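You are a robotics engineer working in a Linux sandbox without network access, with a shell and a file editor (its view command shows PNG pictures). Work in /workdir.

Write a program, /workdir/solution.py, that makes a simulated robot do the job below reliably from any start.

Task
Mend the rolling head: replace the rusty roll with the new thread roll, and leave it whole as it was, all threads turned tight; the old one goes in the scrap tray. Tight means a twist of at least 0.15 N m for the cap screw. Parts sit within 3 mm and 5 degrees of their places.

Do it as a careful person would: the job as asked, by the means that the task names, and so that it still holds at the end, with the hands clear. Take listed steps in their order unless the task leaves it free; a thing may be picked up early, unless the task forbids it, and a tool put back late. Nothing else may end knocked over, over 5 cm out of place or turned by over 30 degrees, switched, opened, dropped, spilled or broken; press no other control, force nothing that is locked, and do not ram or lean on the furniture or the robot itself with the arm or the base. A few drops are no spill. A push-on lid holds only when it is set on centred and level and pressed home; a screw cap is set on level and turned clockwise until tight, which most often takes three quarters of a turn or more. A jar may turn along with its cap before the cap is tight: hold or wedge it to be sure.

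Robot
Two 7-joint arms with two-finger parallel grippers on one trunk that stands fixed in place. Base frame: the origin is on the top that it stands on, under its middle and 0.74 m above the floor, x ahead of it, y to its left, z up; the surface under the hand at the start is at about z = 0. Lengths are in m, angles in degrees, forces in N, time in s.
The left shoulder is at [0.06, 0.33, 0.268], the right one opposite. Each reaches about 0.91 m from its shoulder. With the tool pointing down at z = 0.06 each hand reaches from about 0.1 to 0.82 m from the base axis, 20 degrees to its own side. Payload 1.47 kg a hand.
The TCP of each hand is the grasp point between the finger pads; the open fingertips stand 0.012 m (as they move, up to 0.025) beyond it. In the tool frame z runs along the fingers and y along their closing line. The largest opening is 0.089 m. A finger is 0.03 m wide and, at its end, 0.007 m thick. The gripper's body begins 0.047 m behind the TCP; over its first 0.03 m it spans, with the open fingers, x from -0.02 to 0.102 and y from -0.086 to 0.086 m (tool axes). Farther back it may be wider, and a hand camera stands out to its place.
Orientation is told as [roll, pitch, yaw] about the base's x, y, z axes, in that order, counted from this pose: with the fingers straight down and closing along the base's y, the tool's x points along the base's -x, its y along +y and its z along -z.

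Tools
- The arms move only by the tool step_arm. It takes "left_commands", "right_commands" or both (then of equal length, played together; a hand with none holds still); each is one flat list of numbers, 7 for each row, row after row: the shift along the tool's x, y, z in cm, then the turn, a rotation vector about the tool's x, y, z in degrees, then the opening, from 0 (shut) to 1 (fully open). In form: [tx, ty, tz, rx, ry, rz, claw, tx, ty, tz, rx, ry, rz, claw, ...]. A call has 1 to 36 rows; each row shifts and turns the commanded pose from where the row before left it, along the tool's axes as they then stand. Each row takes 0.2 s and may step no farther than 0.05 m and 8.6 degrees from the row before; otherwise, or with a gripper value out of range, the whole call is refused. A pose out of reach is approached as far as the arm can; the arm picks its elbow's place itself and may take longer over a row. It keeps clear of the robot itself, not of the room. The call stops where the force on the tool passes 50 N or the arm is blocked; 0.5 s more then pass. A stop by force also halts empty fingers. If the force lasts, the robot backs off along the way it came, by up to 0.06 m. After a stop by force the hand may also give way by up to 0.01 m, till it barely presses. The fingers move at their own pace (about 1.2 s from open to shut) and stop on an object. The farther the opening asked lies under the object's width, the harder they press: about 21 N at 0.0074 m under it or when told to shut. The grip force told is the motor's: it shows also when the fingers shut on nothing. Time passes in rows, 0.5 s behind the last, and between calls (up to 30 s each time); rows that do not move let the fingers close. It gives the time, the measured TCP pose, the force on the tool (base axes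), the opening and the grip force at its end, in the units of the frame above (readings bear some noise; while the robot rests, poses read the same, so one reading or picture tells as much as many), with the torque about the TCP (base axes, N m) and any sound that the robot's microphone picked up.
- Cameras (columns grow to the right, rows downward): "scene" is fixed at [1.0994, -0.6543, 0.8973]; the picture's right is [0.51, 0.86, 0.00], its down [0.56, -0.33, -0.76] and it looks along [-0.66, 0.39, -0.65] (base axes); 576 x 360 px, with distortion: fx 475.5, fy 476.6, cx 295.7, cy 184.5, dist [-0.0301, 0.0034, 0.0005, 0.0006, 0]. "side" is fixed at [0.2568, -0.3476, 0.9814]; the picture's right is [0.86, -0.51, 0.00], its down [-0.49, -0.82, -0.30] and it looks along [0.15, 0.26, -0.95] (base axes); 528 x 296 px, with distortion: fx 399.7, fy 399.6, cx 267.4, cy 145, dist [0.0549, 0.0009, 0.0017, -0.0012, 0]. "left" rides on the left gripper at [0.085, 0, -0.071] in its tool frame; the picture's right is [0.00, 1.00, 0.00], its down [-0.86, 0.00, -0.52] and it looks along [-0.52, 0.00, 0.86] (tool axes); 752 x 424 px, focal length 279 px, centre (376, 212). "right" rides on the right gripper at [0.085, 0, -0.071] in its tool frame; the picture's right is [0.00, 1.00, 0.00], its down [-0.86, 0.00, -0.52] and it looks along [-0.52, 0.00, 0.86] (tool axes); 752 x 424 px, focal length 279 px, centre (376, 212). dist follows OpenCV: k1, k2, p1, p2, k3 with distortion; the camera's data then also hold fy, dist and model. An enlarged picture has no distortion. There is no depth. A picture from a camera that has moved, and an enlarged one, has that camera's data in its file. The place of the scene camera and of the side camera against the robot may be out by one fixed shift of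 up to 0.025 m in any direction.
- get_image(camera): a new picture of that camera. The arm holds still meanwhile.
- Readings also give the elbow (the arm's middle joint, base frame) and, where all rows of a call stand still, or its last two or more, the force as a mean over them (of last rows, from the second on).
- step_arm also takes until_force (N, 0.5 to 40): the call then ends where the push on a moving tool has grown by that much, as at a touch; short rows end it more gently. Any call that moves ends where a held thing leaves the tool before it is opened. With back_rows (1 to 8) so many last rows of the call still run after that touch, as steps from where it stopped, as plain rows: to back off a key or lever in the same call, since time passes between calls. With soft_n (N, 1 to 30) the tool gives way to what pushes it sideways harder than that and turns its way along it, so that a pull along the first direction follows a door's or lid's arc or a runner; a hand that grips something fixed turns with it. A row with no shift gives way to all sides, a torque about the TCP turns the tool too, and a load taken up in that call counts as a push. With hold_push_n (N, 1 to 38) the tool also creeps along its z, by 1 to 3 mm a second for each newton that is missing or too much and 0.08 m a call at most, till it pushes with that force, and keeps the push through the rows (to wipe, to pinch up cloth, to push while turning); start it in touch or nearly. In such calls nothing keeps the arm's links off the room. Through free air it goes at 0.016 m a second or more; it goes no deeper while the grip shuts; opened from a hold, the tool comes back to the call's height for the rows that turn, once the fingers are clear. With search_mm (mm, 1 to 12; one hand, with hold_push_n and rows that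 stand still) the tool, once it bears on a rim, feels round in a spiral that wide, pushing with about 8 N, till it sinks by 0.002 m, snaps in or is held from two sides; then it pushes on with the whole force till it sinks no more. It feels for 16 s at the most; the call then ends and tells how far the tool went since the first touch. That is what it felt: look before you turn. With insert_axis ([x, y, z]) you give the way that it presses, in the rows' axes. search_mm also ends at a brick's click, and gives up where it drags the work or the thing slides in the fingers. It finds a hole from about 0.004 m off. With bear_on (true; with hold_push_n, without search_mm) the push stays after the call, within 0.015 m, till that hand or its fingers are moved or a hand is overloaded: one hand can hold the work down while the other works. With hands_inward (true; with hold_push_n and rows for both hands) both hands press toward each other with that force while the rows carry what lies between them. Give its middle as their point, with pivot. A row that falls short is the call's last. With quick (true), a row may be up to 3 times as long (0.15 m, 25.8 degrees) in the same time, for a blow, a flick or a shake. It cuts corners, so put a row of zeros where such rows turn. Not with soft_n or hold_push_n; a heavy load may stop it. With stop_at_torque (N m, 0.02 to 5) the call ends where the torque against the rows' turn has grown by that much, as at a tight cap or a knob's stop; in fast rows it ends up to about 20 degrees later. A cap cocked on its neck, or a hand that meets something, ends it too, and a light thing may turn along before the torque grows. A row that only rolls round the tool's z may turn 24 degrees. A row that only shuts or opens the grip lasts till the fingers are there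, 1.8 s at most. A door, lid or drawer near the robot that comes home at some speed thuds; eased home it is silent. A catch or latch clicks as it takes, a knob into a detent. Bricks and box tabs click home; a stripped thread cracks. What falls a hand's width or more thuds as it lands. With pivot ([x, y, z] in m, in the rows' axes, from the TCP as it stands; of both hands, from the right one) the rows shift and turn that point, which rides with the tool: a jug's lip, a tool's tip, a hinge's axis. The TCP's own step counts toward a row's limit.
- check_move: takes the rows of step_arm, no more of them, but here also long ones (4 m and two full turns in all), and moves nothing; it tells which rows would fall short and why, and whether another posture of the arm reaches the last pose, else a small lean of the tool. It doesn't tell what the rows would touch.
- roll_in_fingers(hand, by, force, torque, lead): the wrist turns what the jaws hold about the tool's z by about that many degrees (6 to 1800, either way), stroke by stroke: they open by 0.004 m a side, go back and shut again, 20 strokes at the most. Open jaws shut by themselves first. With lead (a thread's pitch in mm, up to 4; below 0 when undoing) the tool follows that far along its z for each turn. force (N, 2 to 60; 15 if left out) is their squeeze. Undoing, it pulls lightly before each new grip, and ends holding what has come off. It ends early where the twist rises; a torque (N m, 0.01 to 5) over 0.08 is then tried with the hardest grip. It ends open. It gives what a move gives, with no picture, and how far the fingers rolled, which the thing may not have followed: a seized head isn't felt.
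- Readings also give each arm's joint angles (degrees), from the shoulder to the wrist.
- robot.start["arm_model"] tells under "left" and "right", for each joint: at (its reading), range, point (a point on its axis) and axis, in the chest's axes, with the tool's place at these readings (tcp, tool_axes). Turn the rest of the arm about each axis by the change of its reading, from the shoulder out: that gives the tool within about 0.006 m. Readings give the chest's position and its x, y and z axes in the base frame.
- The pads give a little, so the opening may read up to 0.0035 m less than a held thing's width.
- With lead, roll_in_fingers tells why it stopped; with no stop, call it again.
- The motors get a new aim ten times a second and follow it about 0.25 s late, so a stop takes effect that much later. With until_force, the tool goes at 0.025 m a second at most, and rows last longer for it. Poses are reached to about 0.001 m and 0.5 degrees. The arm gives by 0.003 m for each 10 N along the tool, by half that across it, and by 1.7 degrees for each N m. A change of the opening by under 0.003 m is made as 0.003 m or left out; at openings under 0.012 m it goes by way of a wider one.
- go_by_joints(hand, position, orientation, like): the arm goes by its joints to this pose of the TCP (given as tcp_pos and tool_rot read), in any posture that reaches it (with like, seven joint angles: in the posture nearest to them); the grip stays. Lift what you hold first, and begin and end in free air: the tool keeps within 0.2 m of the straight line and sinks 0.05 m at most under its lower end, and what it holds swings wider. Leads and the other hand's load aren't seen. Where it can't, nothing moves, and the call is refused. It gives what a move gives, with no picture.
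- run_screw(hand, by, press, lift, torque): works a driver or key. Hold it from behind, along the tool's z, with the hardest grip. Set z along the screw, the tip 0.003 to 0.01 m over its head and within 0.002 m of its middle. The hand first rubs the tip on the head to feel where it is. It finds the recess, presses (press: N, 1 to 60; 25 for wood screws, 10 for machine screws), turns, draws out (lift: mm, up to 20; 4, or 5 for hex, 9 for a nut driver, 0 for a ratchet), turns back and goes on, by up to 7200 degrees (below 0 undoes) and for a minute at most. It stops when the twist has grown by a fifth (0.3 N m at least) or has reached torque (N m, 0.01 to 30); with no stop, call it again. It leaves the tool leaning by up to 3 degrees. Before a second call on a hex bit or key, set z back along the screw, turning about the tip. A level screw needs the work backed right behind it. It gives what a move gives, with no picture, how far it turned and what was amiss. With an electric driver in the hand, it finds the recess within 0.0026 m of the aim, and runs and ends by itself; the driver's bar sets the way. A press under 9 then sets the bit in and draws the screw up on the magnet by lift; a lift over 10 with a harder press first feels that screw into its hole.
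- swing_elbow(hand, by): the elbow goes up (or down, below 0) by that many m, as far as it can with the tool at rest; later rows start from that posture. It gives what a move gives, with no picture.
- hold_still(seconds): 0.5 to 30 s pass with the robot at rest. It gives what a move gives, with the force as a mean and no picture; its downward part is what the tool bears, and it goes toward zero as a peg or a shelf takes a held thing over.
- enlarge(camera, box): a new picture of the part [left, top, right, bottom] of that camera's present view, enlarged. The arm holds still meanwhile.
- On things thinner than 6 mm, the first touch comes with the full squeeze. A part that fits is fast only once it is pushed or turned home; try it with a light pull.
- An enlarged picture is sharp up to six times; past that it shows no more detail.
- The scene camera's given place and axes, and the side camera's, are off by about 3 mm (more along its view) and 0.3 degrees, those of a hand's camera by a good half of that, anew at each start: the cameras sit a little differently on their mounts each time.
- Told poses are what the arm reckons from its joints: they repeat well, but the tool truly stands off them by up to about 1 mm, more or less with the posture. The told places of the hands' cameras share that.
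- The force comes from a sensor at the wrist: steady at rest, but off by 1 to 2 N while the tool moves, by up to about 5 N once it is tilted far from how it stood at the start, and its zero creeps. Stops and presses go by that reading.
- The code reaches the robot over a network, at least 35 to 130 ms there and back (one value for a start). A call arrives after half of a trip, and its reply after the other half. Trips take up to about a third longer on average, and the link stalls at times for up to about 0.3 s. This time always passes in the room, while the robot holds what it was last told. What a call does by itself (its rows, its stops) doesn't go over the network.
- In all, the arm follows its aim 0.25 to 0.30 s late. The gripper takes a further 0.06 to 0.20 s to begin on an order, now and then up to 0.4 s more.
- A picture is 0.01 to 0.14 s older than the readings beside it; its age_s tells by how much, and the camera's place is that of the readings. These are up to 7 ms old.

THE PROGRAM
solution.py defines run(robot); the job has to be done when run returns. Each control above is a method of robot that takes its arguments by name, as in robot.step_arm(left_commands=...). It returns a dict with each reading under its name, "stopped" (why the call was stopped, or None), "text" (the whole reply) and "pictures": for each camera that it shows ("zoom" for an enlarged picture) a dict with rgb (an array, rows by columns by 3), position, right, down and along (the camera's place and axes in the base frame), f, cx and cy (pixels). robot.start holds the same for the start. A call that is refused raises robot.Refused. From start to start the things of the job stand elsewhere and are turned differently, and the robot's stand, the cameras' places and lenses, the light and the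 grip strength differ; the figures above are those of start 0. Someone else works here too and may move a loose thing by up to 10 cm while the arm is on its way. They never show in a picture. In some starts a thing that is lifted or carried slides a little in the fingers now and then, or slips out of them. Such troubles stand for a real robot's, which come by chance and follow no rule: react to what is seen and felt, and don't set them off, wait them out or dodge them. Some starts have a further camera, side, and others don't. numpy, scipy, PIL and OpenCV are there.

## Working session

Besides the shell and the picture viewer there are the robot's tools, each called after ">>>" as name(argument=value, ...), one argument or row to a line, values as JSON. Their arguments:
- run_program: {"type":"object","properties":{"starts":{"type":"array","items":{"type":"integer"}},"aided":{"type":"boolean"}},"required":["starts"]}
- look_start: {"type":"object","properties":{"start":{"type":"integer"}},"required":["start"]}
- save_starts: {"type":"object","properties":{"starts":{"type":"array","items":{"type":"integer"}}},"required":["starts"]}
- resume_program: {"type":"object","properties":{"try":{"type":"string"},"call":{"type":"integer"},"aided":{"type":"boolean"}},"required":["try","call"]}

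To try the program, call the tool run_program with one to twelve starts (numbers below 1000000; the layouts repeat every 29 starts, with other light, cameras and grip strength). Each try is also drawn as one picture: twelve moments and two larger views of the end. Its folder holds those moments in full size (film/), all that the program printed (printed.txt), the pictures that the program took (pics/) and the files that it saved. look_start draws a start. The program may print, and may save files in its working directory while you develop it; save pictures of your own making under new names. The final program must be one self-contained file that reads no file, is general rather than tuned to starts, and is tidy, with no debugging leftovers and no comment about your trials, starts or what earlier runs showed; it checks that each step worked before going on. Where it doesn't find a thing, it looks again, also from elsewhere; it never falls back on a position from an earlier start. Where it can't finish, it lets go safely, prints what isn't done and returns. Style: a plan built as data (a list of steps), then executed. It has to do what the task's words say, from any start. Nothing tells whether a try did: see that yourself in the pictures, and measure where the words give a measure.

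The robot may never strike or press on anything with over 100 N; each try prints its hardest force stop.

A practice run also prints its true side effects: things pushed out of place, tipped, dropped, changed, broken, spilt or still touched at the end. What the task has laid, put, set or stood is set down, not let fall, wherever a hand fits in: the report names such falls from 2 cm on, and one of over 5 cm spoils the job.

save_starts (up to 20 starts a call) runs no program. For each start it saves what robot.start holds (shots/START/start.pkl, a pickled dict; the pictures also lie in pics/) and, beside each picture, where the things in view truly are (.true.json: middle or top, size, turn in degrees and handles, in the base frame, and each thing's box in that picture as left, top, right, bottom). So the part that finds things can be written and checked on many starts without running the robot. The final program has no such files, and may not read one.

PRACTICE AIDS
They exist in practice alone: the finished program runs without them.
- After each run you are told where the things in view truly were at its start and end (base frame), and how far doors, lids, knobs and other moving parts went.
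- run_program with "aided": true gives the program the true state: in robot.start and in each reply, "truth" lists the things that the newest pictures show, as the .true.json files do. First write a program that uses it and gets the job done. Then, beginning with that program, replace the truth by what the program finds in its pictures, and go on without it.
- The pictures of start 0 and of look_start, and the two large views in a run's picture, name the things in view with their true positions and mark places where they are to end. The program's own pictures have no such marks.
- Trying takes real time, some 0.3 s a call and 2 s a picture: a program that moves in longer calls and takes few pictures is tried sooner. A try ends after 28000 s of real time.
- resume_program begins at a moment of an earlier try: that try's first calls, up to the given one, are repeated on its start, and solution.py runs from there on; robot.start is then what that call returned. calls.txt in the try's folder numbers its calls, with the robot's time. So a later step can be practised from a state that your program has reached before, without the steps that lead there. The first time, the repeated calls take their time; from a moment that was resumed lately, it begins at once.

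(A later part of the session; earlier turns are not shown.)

```bash
cd /workdir && cat src/h_job.py
```

```text
# ---------------------------------------------------------------- the hex key

KEY_DEPTH = 0.004           # the TCP takes the handle so far under its middle
KEY_BITE = 0.0042           # how deep the key goes into a screw's socket
SLANT = PITCHES[1]
TIGHT = 0.3                 # N m: twice the least that counts as tight
UNDO, DO_UP = 1, -1


class KeyWork(Workbench):
    """Taking the key from its holder, turning screws with it, and putting it back."""

    key_yaw = None          # how its handle stood at first

    def find_key(self):
        """The key's place in its holder; a key that has fallen is first put back there."""
        for _ in range(TRIES):
            self.use(self.main)
            above = at(self.places[HOLDER].pos, 0.18)
            yaw = self.best_yaw(lambda yaw: above, self.arm.heading(above) + WRISTS, 0.04, [KEY])
            if yaw is None:
                break
            self.go(above, yaw)
            place = fit_oblong(self.arm.look(), KEY, above)
            if place:
                self.places.pop(FALLEN_KEY, None)
                self.places[KEY] = self.places[HOLDER] = place
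                return place
            if self.key_yaw is None:
                self.search(KEY)
                self.places[HOLDER] = self.places[KEY]
            else:
                self.restore_key()
        raise Trouble("the hex key is not to be had from its holder")

    def take_key(self):
        arm = self.main
        for _ in range(TRIES):
            place = self.find_key()
            pos = at(place.pos, HOLDER_FLOOR + KEY_LENGTH - KEY_DEPTH)
            yaw = self.best_yaw(lambda yaw: pos, place.yaw + np.array([0, 180]), 0.04, [KEY])
            if yaw is None:
                break
            self.go(at(pos, 0.18), yaw)
            arm.set_gap(0.04)
            place = fit_oblong(arm.look(), KEY, place.pos) or place
            pos, yaw = at(place.pos, pos[2]), yaw + wrap(place.yaw - yaw, 180)
            self.key_yaw = yaw if self.key_yaw is None else self.key_yaw
            arm.move(pos + 0.05 * UP, pointing_down(yaw))
            arm.feel(pos, step=0.005)
            if arm.pos[2] < pos[2] + 0.012:
                arm.set_gap(0.0)
            if abs(arm.gap - KEY.grip.width) < 0.004:
                self.set_hold(KeyHold(KEY, np.array([0, 0, arm.pos[2] - HOLDER_FLOOR - KEY_LENGTH, 0, 0])))
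                arm.feel(arm.aim + (HOLDER_TOP + 0.005) * UP, step=0.005, limit=14.0)
                if self.still_has_key():
                    return
            self.let_go(0.04)
        raise Trouble("the hex key cannot be picked up")

    def still_has_key(self):
        if self.is_lost():
            self.set_hold(None)
            self.places[FALLEN_KEY] = Place(at(self.arm.pos, 0.0))
        return bool(self.hold)

    def measure_key(self):
        """Measure how the key sits, with bare table behind its tip; False if that fails."""
        arm, height = self.arm, 0.24
        sight = self.hold.pose(self.hold.values)[0] - arm.camera_at
        behind = arm.camera_at[0] + sight[0] * (height - arm.camera_at[2]) / sight[2]
        for spot in self.room.free_spots(WASHER, arm.pos, [arm]):
            yaw = arm.heading(spot) + np.clip(arm.wrist_now(), 60, 300)
            self.go(at(spot[:2] + behind * unit(yaw), height), yaw)
            if not self.still_has_key():
                break
            if self.hold.measure(arm):
                self.set_hold(self.hold)
                return True
        return False

    def holster(self, yaws):
        """Stand the held key in its holder, with the tool at one of these yaws, unless it is lost."""
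        arm, hold, hole = self.arm, self.hold, self.places[HOLDER].pos
        for attempt in range(2 * TRIES):
            self.measure_key()
            if not self.hold:
                return
            yaw = self.best_yaw(lambda yaw: hold.tool_at(at(hole, HOLDER_FLOOR), yaw)[0], yaws,
                                hold.thing.grip.width, [KEY, FALLEN_KEY, HOLDER], lambda yaw: hold.pitch)
            if yaw is None:
                break
            self.go(hold.tool_at(at(hole, CLEAR_HEIGHT), yaw)[0], yaw, hold.pitch)
            seen = fit_standing(arm.look_closely(at(hole, HOLDER_TOP), 0.025), HOLDER, hole, 0.008)
            nudge = at(0.002 * np.sqrt(attempt) * unit(yaw + 137 * (attempt - 1)), 0.0)
            pos, axes = hold.tool_at(at(seen.pos if seen else hole, HOLDER_FLOOR) + nudge, yaw)
            arm.move(pos + (HOLDER_TOP + 0.025) * UP, axes)
            arm.feel(pos - 0.002 * UP, axes, limit=10.0)
            if not self.still_has_key() or arm.pos[2] < pos[2] + 0.028:
                self.let_go(hold.thing.grip.width + 0.022)
                return
            arm.move(arm.aim + 0.03 * UP, step=0.01)
        raise Trouble("the hex key does not go back into its holder")

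    def put_key_back(self):
        for _ in range(TRIES):
            if self.hold:
                self.holster([self.key_yaw])
            if abs(wrap(self.find_key().yaw - self.key_yaw, 180)) < 15:
                return
            self.take_key()
        raise Trouble("the hex key does not stand in its holder as it did")

    # A fallen key.

    def restore_key(self):
        """Pick the fallen key up with a slanting hand, so that it can be stood in its holder."""
        self.places.setdefault(FALLEN_KEY, Place(self.places[HOLDER].pos))
        self.search(FALLEN_KEY)
        for _ in range(2 * TRIES):
            place = self.places[FALLEN_KEY]
            self.use(self.main)
            if place.axis[2] < 0.5:
                self.topple_key(place)
            elif not (self.suits_slant(place) and self.arm.reaches(self.slant_pos(place), place.yaw, SLANT)):
                self.lay_key_anew()
            elif self.try_to_take(FALLEN_KEY, (place.yaw, SLANT)):
                handle = self.hold.pose(self.hold.values)[0] / 2 + self.hold.values[:3] / 2
                self.set_hold(EndHold(FALLEN_KEY, np.array([*handle, 90 + self.hold.tilt, 0.0])))
                self.holster(self.arm.heading(self.places[HOLDER].pos) + WRISTS)
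                return
        raise Trouble("the fallen hex key cannot be picked up")

    def slant_pos(self, place):
        return self.grip_pos(FALLEN_KEY, place, place.yaw, SLANT)

    def suits_slant(self, place):
        """Does a key at this place lie flat, point away from the main arm, and leave it room?"""
        room = self.room.hand_clearance(self.slant_pos(place), pointing_down(place.yaw, SLANT),
                                        FULL_GAP, [FALLEN_KEY])
        return (place.is_level and room > 0.01 and len(self.failed_yaws) < 2
                and 0.35 < distance(place.pos, self.main.shoulder) < 0.65
                and abs(self.main.wrist(place.pos, place.yaw) - 180) < 50)

    def lay_key_anew(self):
        def yaws_at(spot):
            places = [Place(spot, self.main.heading(spot) + wrist) for wrist in (145, 180, 215)]
            return [place.yaw - self.hold.spin for place in places if self.suits_slant(place)]

        if self.try_to_take(FALLEN_KEY):
            self.set_aside(yaws_at)
            if not self.examine(FALLEN_KEY, self.places[FALLEN_KEY].middle(FALLEN_KEY)):
                self.search(FALLEN_KEY)

    def topple_key(self, place):
        """Push over, towards the freer side, a key that has come to stand on its handle."""
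        points = place.pos + np.vstack(list(FALLEN_KEY.body.values())) @ (place.lean @ turn("z", place.yaw)).T
        top = points[points[:, 2].argmax()] + (fingertip(0.0) - 0.02) * UP
        way = max(bearing(place.axis) + np.array([0, 180]),
                  key=lambda way: self.room.clearance(at(top[:2] + 0.07 * unit(way), 0.0), [FALLEN_KEY]))
        start, end = (top + at(ahead * unit(way), 0.0) for ahead in (-0.03, 0.04))
        for arm in sorted(self.arms, key=lambda arm: arm is not self.main):
            self.use(arm)
            yaw = self.best_yaw(lambda yaw: start, way + np.array([90, 270]), 0.0, [FALLEN_KEY])
            if yaw is not None:
                self.go(start, yaw)
                arm.set_gap(0.0)
                if arm.feel(start, step=0.005):
                    arm.feel(end, step=0.005)
                self.let_go(0.0)
                self.places[FALLEN_KEY] = Place(at(place.pos, 0.0))
                self.search(FALLEN_KEY)
                return
        raise Trouble("the fallen hex key is out of reach")

    # Turning screws.

    def ready_key(self):
        """Have the key squarely in the fingers, and know just how it sits."""
        for _ in range(TRIES):
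            if not self.hold:
                self.take_key()
            if self.measure_key() and self.hold.values[2] < 0.016 and abs(self.hold.tilt) < 6:
                return
            if self.hold:
                self.holster([self.key_yaw])
        raise Trouble("the hex key does not sit squarely in the fingers")

    def try_key(self, index, way, nudge):
        """Set the key on a screw and turn it under a light push; True if that did its work."""
        arm, hold, screw = self.arm, self.hold, self.pin(index, SCREW_TOP)
        yaw = arm.heading(screw) + 180 - 75 * way
        screw = screw + at(nudge * unit(yaw), 0.0)

        def pose(angle, depth=KEY_BITE):
            return hold.tool_at(screw - depth * UP, yaw + way * angle)

        def twist():
            return -way * arm.torque_about(screw)

        self.go(pose(0)[0], yaw, hold.pitch)
        arm.move(*pose(0, -0.028))
        done = self.still_has_key() and arm.feel(*pose(0, -0.003)) and self.still_has_key()
        if done:
            arm.press(*pose(0))
            stiffens = not arm.play([(*pose(angle), 0.0) for angle in np.arange(4, 145, 4)],
                                    stop_at_torque=0.8 if way == UNDO else 0.2)
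            angle = way * wrap(yaw_and_pitch(arm.axes)[0] - yaw)
            for _ in range(10 if stiffens and way == DO_UP else 0):
                if twist() < TIGHT:
                    angle += 3
                    arm.press(*pose(angle))
            done = twist() >= TIGHT if way == DO_UP else not stiffens and arm.push()[2] < 5.0
            arm.press(*pose(angle - 6))
        arm.feel(arm.aim + 0.02 * UP, step=0.005, limit=14.0)
        self.still_has_key()
        return done

    def turn_with_key(self, index, way):
        for attempt in range(2 * TRIES):
            if attempt or not self.hold:
                self.ready_key()
            if self.try_key(index, way, 0.0012 * (0, 0, 0, 1, -1, 2, -2)[attempt % 7]):
                return
        raise Trouble("the key does not turn the screw")


# ---------------------------------------------------------------- the job

PINCH_GAP, PINCH_TIPS, PINCH_OFFSET, PINCH_SWING = 0.0175, 0.0862, 0.0095, 62.0
STIFF = 0.08                # N m: a screw that resists so much is not running freely
SCREWS = range(3)
ASIDE = -60.0               # the plate, swung so far about pin 1, fits on pins 1 and 2 alone


class Job(KeyWork):
    """The steps of the plan."""

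    def seat(self, thing, swung=0.0):
        """A part's place in the head; the plate may be swung about pin 1."""
        head, pivot = self.places[HEAD], self.pin(1, PLATE_SEAT)
        if thing is PLATE:
            return Place(pivot + turn("z", swung) @ (at(head.pos, PLATE_SEAT) - pivot), head.yaw + swung)
        return Place(self.pin(0, WASHER_SEAT if thing is WASHER else ROLL_SEAT), head.yaw)

    # Looking.

    def survey(self):
        views, things = [], (HEAD, KEY, TRAY, NEW_ROLL)
        for out, inward in ((0.36, 30.0), (0.3, 0.0), (0.45, 50.0)):
            views += self.look_over_table(out, inward)
            missing = next((thing for thing in things if not self.spot(thing, views)), None)
            if not missing:
                break
        else:
            raise Trouble(f"the {missing.name} is nowhere to be seen")
        self.places[HOLDER] = self.places[KEY]
        self.room = Room(views, self.places)
        self.main = min(self.arms, key=lambda arm: max(
            abs(distance(self.places[thing].pos, arm.shoulder) - 0.41) + margin
            for thing, margin in ((HEAD, 0.06), (KEY, 0.0))))

    def measure_head(self):
        """Place the head, and the camera on its hand, from close views at four turns of the wrist."""
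        self.use(self.main)
        arm = self.arm
        arm.set_gap(FULL_GAP)
        for _ in range(3):
            pos, views, tool_axes = self.places[HEAD].pos, [], []
            for wrist in arm.in_turn((60, 140, 220, 300)):
                self.go(pos, arm.heading(pos) + wrist)
                views.append(arm.look_closely(at(pos, PLATE_SEAT + 0.014), 0.05))
                tool_axes.append(arm.axes)
            fit = fit_head(views, tool_axes, pos)
            if fit:
                break
            self.search(HEAD)
        else:
            raise Trouble("the head's front plate cannot be made out")
        head, shift = fit
        arm.camera_at = arm.camera_at + shift
        for view, axes in zip(views, tool_axes):
            view.eye = view.eye + axes @ shift
        self.places[HEAD] = head._replace(yaw=rustiest_side(views, head))
        self.places.update({thing: self.seat(thing) for thing in (RUSTY_ROLL, WASHER, PLATE)})

    def rise(self, edges, seat):
        """How far a part of the head stands above its seat; infinite if no view shows it there."""
        arm, pos = self.arm, self.places[HEAD].pos
        for wrist in (np.clip(arm.wrist_now(), *WRIST_RANGE), 120, 240):
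            self.go(pos, arm.heading(pos) + wrist)
            rise = fit_rise(arm.look_closely(at(pos, PLATE_SEAT), 0.06), edges, seat)
            if rise is not None:
                return rise
        return np.inf

    def looks_seated(self, thing):
        self.arm.set_gap(FULL_GAP)
        return self.rise(thing.edges, self.seat(thing)) < 0.002

    def is_on(self, thing, seat):
        """Was the thing last seen on this seat?"""
        pos = self.places[thing].pos
        return not self.hold and distance(pos, seat.pos) < 0.004 and abs(pos[2] - seat.pos[2] + 0.001) < 0.0028

    def screw_rise(self, index):
        rise = self.rise(screw_edges(PINS[index]), self.seat(PLATE))
        if rise == np.inf:
            raise Trouble("a cap screw is missing from its hole")
        return rise

    # Screws, by the fingers.

    def spin(self, index, way, travel):
        """Turn a screw about this far along its thread.  Tells the end: "free", "stiff" or "turning".

        The pads hold the head near their edge so that they swing clear of the plate's boss.
        """
        arm, screw, outward = self.arm, self.pin(index), self.places[HEAD].yaw + 120 * index
        yaw = min(outward, outward + 180, key=lambda yaw: abs(arm.wrist(screw, yaw) - 180))
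        ajar, lead = PINCH_GAP / FULL_GAP, 0.0004 if way == UNDO else -0.001

        def pose(swing, lift=0.0):
            pos = screw[:2] + PINCH_OFFSET * unit(outward + swing)
            return at(pos, PINCH_TIPS + fingertip(SCREW_WIDTH) + lift), pointing_down(yaw + swing)

        self.go(pose(0)[0], yaw)
        arm.set_gap(PINCH_GAP)
        arm.move(*pose(0, 0.02))
        if not arm.feel(*pose(0)):
            self.let_go(PINCH_GAP)
            raise Trouble("the fingers do not get down beside the screw")
        swing, end, stiff = 0.0, "turning", 0
        needed = travel / (THREAD_PITCH * 2 * PINCH_SWING / 360)
        for stroke in range(1, round(needed) + 7):
            back = [(*pose(angle), ajar) for angle in np.linspace(swing, -way * PINCH_SWING, 7)]
            swing = way * PINCH_SWING
            forth = [(*pose(swing * (2 * share - 1), lead * share), 0.0) for share in np.linspace(0, 1, 7)]
            if not arm.play([(arm.aim, arm.aim_axes, ajar), *back[1:], back[-1], *forth], quick=True):
                break
            arm.aim = (arm.aim + arm.pos - arm.given()) / 2
            screw = screw + 0.3 * arm.given()
            stiff = stiff + 1 if -way * arm.torque_about(screw) > STIFF else 0
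            if stiff == 2:
                end = "stiff"
                break
            if way == UNDO and stroke >= needed and not stiff and self.comes_free():
                end = "free"
                break
        arm.press(arm.aim - lead * UP)
        self.let_go(PINCH_GAP)
        return end

    def comes_free(self):
        """Does the pinched screw follow a light pull?  It is lowered again either way."""
        arm = self.arm
        start, before = arm.aim, arm.push()[2]
        arm.press(start + 0.002 * UP)
        pull = min(before, 0.0) - arm.push()[2]
        arm.press(start)
        return pull < 2.0 and before > -2.0

    def undo_screw(self, index):
        rise = 0.0
        for _ in range(TRIES):
            end = self.spin(index, UNDO, max(THREAD_LENGTH - rise, THREAD_PITCH))
            rise = self.screw_rise(index)
            if end == "free" and rise > THREAD_LENGTH - 0.0015:
                return
            if rise < 0.001:
                self.turn_with_key(index, UNDO)
                self.put_key_back()
        raise Trouble("the screw does not come out")

    def spin_in_screw(self, index):
        rise = self.screw_rise(index)
        for _ in range(TRIES):
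            end = self.spin(index, DO_UP, THREAD_LENGTH if rise > 0.006 else rise)
            rise = self.screw_rise(index)
            if rise < 0.001:
                return
            if end == "stiff":
                self.spin(index, UNDO, max(THREAD_LENGTH - rise, THREAD_PITCH))
                rise = THREAD_LENGTH
        raise Trouble("the screw does not run in")

    def tighten_screw(self, index):
        self.turn_with_key(index, DO_UP)

    # Parts.

    def lift_plate(self):
        """Take the plate, with the loose screws in it; if it stays fast, a screw needs more turns."""
        for _ in range(3):
            if any(self.try_to_take(PLATE) or not self.is_on(PLATE, self.seat(PLATE)) for _ in range(2)):
                return
            for index in SCREWS:
                self.spin(index, UNDO, THREAD_PITCH)
        raise Trouble("the front plate does not come off")

    def lay_aside(self, thing):
        for _ in range(TRIES):
            self.take(thing)
            self.set_aside()
            if not self.places[thing].on_head:
                return
        raise Trouble(f"the {thing.name} does not get off the head")

    def find_tray(self):
        """The tray's place and the way of its long sides, as seen from above it."""
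        arm = self.arm
        for _ in range(TRIES):
            pos = self.places[TRAY].pos

            def above(yaw):
                return at(pos[:2] + 0.02 * unit(yaw), 0.21)

            yaw = self.best_yaw(above, arm.heading(pos) + WRISTS, 0.05, [])
            if yaw is None:
                break
            self.go(above(yaw), yaw)
            place = fit_oblong(arm.look(), TRAY, pos)
            if place:
                self.places[TRAY] = place
                return place
            self.search(TRAY)
        raise Trouble("the scrap tray cannot be reached")

    def scrap(self, thing):
        for _ in range(TRIES):
            self.take_squarely(thing)
            tray = self.find_tray()
            if self.check_hold():
                self.try_to_set_down(at(tray.pos, TRAY_FLOOR), tray.yaw + np.array([90, 270]), [TRAY])
            if not self.hold:
                self.search(thing)
                middle = self.places[thing].middle(thing)
                if middle[2] < 0.035 and distance(middle, self.find_tray().pos) < 0.04:
                    return
        raise Trouble(f"the {thing.name} does not get into the tray")

    def put_on(self, thing, swung=0.0):
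        """Fetch a part and slide it onto its pin, or its pins."""
        seat = self.seat(thing, swung)
        for attempt in range(2 * TRIES):
            self.take_squarely(thing)
            yaws = seat.yaw - self.hold.spin + np.arange(0, 360, thing.period or 180)
            yaw = self.carry_to(seat, yaws, [HEAD, PLATE, WASHER])
            nudge = at(0.0008 * min(attempt, 1) * unit(137 * attempt), 0.0)
            hover, entered = self.hover(thing, seat), PIN_TOP - 0.005 - seat.pos[2]
            short = None if yaw is None else self.lower(seat.pos + nudge, yaw, hover, [entered])
            if short is not None and short > 0.002:
                self.arm.feel(self.arm.aim + (hover - short) * UP, limit=14.0)
            elif short is not None:
                self.places[thing] = seat
                self.let_go(thing.grip.width + 0.007)
                if swung or not self.looks_seated(thing):
                    self.search(thing)
            if self.is_on(thing, seat):
                return
        raise Trouble(f"the {thing.name} does not go onto its seat")

    # The end.

    def inspect(self):
        if not (self.looks_seated(PLATE) and all(self.screw_rise(index) < 0.001 for index in SCREWS)):
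            raise Trouble("the plate or a screw is not home")

    def clear_hands(self):
        if not self.arm.park():
            raise Trouble("the arm does not draw back")

    def leave_safely(self):
        """After a failure: put down what is held, and draw back."""
        try:
            if self.hold and self.hold.thing is KEY:
                self.put_key_back()
            elif self.hold:
                self.set_aside()
        except Trouble:
            if self.hold:
                self.arm.feel(at(self.arm.aim, 0.02), step=0.005)
                self.let_go(self.hold.thing.grip.width + 0.012)
        self.arm.park()


PLAN = [
    ("find the things on the table", Job.survey),
    ("measure the head", Job.measure_head),
    *[(f"undo cap screw {i + 1}", Job.undo_screw, i) for i in SCREWS],
    ("lift the front plate off", Job.lift_plate),
    ("rest the front plate on the other two pins", Job.put_on, PLATE, ASIDE),
    ("lay the washer aside", Job.lay_aside, WASHER),
    ("put the rusty roll in the scrap tray", Job.scrap, RUSTY_ROLL),
    ("put the new roll on", Job.put_on, NEW_ROLL),
    ("put the washer on", Job.put_on, WASHER),
    ("put the front plate on", Job.put_on, PLATE),
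    *[(f"spin cap screw {i + 1} in", Job.spin_in_screw, i) for i in SCREWS],
    *[(f"tighten cap screw {i + 1}", Job.tighten_screw, i) for i in SCREWS],
    ("put the hex key back", Job.put_key_back),
    ("inspect the head", Job.inspect),
    ("draw the hand back", Job.clear_hands),
]


def run(robot):
    job = Job(robot)
    for number, (_, action, *arguments) in enumerate(PLAN):
        try:
            action(job, *arguments)
        except (Trouble, robot.Refused) as trouble:
            print(f"Stopped: {trouble}.  Not done: " + "; ".join(step[0] for step in PLAN[number:]) + ".")
            job.leave_safely()
            return
    print("The rolling head is mended.")
```

```bash
cd /workdir && cat tools/build.sh tools/trace.py tools/resume.sh tools/lg.sh tools/ed.py; tools/build.sh; wc -l solution.py
```

```text
#!/bin/bash
# build.sh [final|extra files]
cd /workdir
if [ "$1" = final ]; then cat src/[a-z]_*.py > solution.py; else cat src/[a-z]_*.py tools/trace.py "$@" > solution.py; fi
python3 -c "import ast;ast.parse(open('solution.py').read())" && wc -l solution.py


# ================= development tracing (not part of the final program) =================
import time as _time
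_log = open('log.txt', 'w'); _S = dict(depth=0, clock=0.0, n=0, pics=0, truth=[], calls=0)
def _w(*a): print('%6.1f #%d' % (_S['clock'], _S['calls']), ' ' * _S['depth'], *a, file=_log, flush=True)
def _f(v):
    if isinstance(v, Thing): return v.name.replace(' ', '_')
    if isinstance(v, Place): return 'P(%s,%.1f%s)' % (_f(v.pos), v.yaw, '' if v.is_level else ',lean%.0f>%.0f' % (np.degrees(np.arccos(min(1, v.axis[2]))), bearing(v.axis)))
    if isinstance(v, np.ndarray) and v.size <= 6: return '[' + ' '.join('%.1f' % (x * 1e3 if abs(x) < 1 and i < 3 else x) for i, x in enumerate(v.ravel())) + ']'
    if isinstance(v, (float, np.floating)): return '%.4g' % v
    if isinstance(v, (tuple, list)) and len(v) < 6: return '(' + ','.join(map(_f, v)) + ')'
    if isinstance(v, (str, int, bool, np.bool_, type(None))): return str(v)
    return '_'
def _truth(name, near):
    T = [t for t in _S['truth'] if name.split()[-1] in t['name'] and 'centre' in t and (name.split()[0] == 'rusty') == ('rusty' in t['name'])]
    if not T: return None
    return min(T, key=lambda t: np.linalg.norm(np.array(t['centre']) - near))
class _Robot:
    def __init__(s, r): s._r = r; s.start = r.start; s.Refused = r.Refused
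    def __getattr__(s, name):
        def call(**k):
            _S['calls'] += 1
            rep = getattr(s._r, name)(**k)
            _S['clock'] = rep.get('clock', _S['clock'])
            if rep.get('pictures') and name in ('get_image', 'enlarge'): _S['pics'] += 1; _S['truth'] = rep.get('truth', [])
            if 'left the tool' in str(rep.get('stopped')): _S['lost'] = 8
            if name in ('get_image', 'enlarge') and _S.get('lost'):
                _S['lost'] -= 1
                for t in _S['truth']:
                    if 'centre' in t and _S.get('held', '#') in t['name']: _w('truth', t['name'][:12], _f(np.array(t['centre'])), 'tilt', t['tilt'], 'pic%d' % _S['pics'])
            extra = [l for l in rep['text'].split('\n') if l and not l.startswith(('left_', 'right_', 'chest', 'clock')) and 'joints allow' not in l and 'in reach' not in l]
            if name == 'swing_elbow': _w('! swing_elbow')
            if name in ('step_arm', 'check_move') and (extra or rep.get('stopped')): _w('!', name, ' | '.join(extra)[:170])
            return rep
        return call
def _wrap(owner, name, enter=False, more=None):
    fn = getattr(owner, name) if owner else globals()[name]
    def g(*a, **k):
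        args = '' if name in ('twist', 'measure', 'fit_head', 'fit_rise') else ','.join(x for x in map(_f, a) if x != '_')
        if enter: _w('>', name, args)
        _S['depth'] += 1
        try: r = fn(*a, **k)
        finally: _S['depth'] -= 1
        if not enter or r is not None: _w(name, '' if enter else args, '->', _f(r), more(r, *a) if more else '')
        return r
    if owner: setattr(owner, name, g)
    else: globals()[name] = g
    return g
_match = match
def match(*a):
    r = _match(*a); _S['share'] = r[1]; return r
def _m_stand(r, view, thing, pos, *a):
    t = _truth(thing.name, pos); e = ''
    if t: e = 'true ' + _f(np.array([*t['centre'][:2], t['foot_top_z'][0]])) + ' tilt %s' % t['tilt']
    return 'q%.2f pic%d %s' % (_S['share'], _S['pics'], e)
def _m_hold(r, h, arm):
    pos, axes = arm.pos, arm.axes
    _S['held'] = h.thing.name.split()[-1]; _S['lost'] = 0
    foot, ax = h.pose(h.values); mid = pos + axes @ (foot + ax[:, 2] * (0.054 if isinstance(h, KeyHold) else h.length / 2)); t = _truth(h.thing.name, mid)
    e = ' err %s tilt %s' % (_f((np.array(t['centre']) - mid) @ axes), t['tilt']) if t else ''
    return '%s %s q%.2f pic%d%s' % (h.thing.name, _f(h.values), _S.get('share', 0), _S['pics'], e)
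for _n in ('try_to_take', 'set_aside', 'search', 'take_key', 'try_key', 'put_key_back', 'spin', 'find_tray', 'try_to_set_down', 'examine', 'restore_key', 'holster', 'topple_key', 'lay_key_anew'): _wrap(Job, _n, True)
for _n in ('lower', 'looks_seated', 'choose_grip', 'grasp', 'lift', 'comes_free'): _wrap(Job, _n)
_tq = Arm.torque_about
def _tq2(arm, p):
    r = _tq(arm, p)
    if _S.get('tq') != _S['calls']: _w('twist %.3f dF %s z %.1f gap %.1f' % (r, np.round(arm.push(), 1), arm.pos[2] * 1e3, arm.gap * 1e3))
    _S['tq'] = _S['calls']; return r
Arm.torque_about = _tq2
_wrap(Hold, 'measure', more=_m_hold); _wrap(KeyHold, 'measure', more=_m_hold)
_wrap(None, 'fit_standing', more=_m_stand)
for _n in ('fit_head', 'fit_oblong', 'leads'): _wrap(None, _n)
_wrap(None, 'fit_lying', more=lambda r, views, thing, near, tw: _m_stand(r, None, thing, near))
_wrap(None, 'fit_rise', more=lambda *a: 'q%.2f pic%d' % (_S['share'], _S['pics']))
_wrap(None, 'sighting', more=lambda *a: 'pic%d' % _S['pics'])
_feel = Arm.feel
def _feel2(arm, pos, *a, **k):
    r = _feel(arm, pos, *a, **k); _w('feel', _f(pos), 'miss', _f(arm.pos - pos), 'dF', np.round(arm.push(), 1), 'gap %.1f' % (arm.gap * 1e3), 'elb %.2f' % ((arm.elbow[:2] - arm.shoulder) @ unit(arm.heading(arm.pos) + 90))); return r
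Arm.feel = _feel2
_press = Arm.press
def _press2(arm, pos, *a, **k):
    _press(arm, pos, *a, **k); _w('press', _f(pos), 'miss', _f(arm.pos - pos), 'dF', np.round(arm.push(), 1), 'dM', np.round(arm.moment - arm.rest[1], 2))
Arm.press = _press2
import pickle as _pk, zlib as _zl, base64 as _b64
_THINGS = {t.name: t for t in (HEAD, TRAY, HOLDER, KEY, FALLEN_KEY, PLATE, WASHER, RUSTY_ROLL, NEW_ROLL)}
def _save(job):
    if job.room is None: return
    st = dict(places={t.name: (p.pos, p.yaw, None if p.is_level else p.lean) for t, p in job.places.items()},
              room={z: np.packbits(m > 0) for z, m in job.room.clear.items()}, main=job.main.side, arm=job.arm.side, key_yaw=job.key_yaw,
              hold=job.hold and (type(job.hold).__name__, job.hold.thing.name, job.hold.values),
              arms=[{k: getattr(a, k) for k in ('aim', 'aim_axes', 'claw', 'rest', 'hang', 'parked', 'camera_at', 'table_colour')} for a in job.arms])
    open('state_%d.txt' % _S['calls'], 'w').write(_b64.b64encode(_zl.compress(_pk.dumps(st))).decode())
def _load(job, text):
    st = _pk.loads(_zl.decompress(_b64.b64decode(text)))
    job.places = {_THINGS[n]: Place(p, y, LEVEL if l is None else l) for n, (p, y, l) in st['places'].items()}
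    job.room = Room.__new__(Room); job.room.places = job.places
    job.room.clear = {z: (CELL * ndimage.distance_transform_edt(np.unpackbits(m)[:MAP[..., 0].size].reshape(MAP.shape[:2]))).astype(np.float32) for z, m in st['room'].items()}
    job.main, job.arm = (next(a for a in job.arms if a.side == st[k]) for k in ('main', 'arm')); job.key_yaw = st['key_yaw']
    job.hold = st['hold'] and globals()[st['hold'][0]](_THINGS[st['hold'][1]], st['hold'][2])
    for a, d in zip(job.arms, st['arms']): a.__dict__.update(d)
def _step(name, action):
    def g(job, *a):
        _w('==', name); _save(job); return action(job, *a)
    return g
PLAN[:] = [(s[0], _step(s[0], s[1]), *s[2:]) for s in PLAN]
_run = run
def run(robot):
    try: _run(_Robot(robot))
    finally: _w('END')
#!/bin/bash
# resume.sh RUN CALL FIRST_STEP [extra.py]: build a program that goes on from a saved state (extra.py may define _go(job))
cd /workdir
cat > /tmp/resume.py <<X
_STATE = '$(cat runs/$1/state_$2.txt)'
def _go(job):
    for name, action, *a in PLAN[$3:]: action(job, *a)
$(cat ${4:-/dev/null})
def run(robot):
    job = Job(_Robot(robot)); _load(job, _STATE); _S['calls'] = $2
    try: _go(job); print('done')
    except Trouble as e: _w('TROUBLE', e); print('trouble', e)
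    finally: _w('END')
X
tools/build.sh /tmp/resume.py
#!/bin/bash
# lg.sh RUN FROM TO
sed -n "/$2/,/${3:-^NEVER}/p" /workdir/runs/$1/log.txt | sed -E 's/^ *[0-9.]+ //; s/  +/ /g' | cut -c1-${4:-130}
def sub(f,a,b):
    import glob
    f=glob.glob('/workdir/src/'+f+'_*.py')[0] if len(f)==1 else f
    s=open(f).read();assert s.count(a)==1,(f,a[:60],s.count(a));open(f,'w').write(s.replace(a,b))
1933 solution.py
1933 solution.py
```

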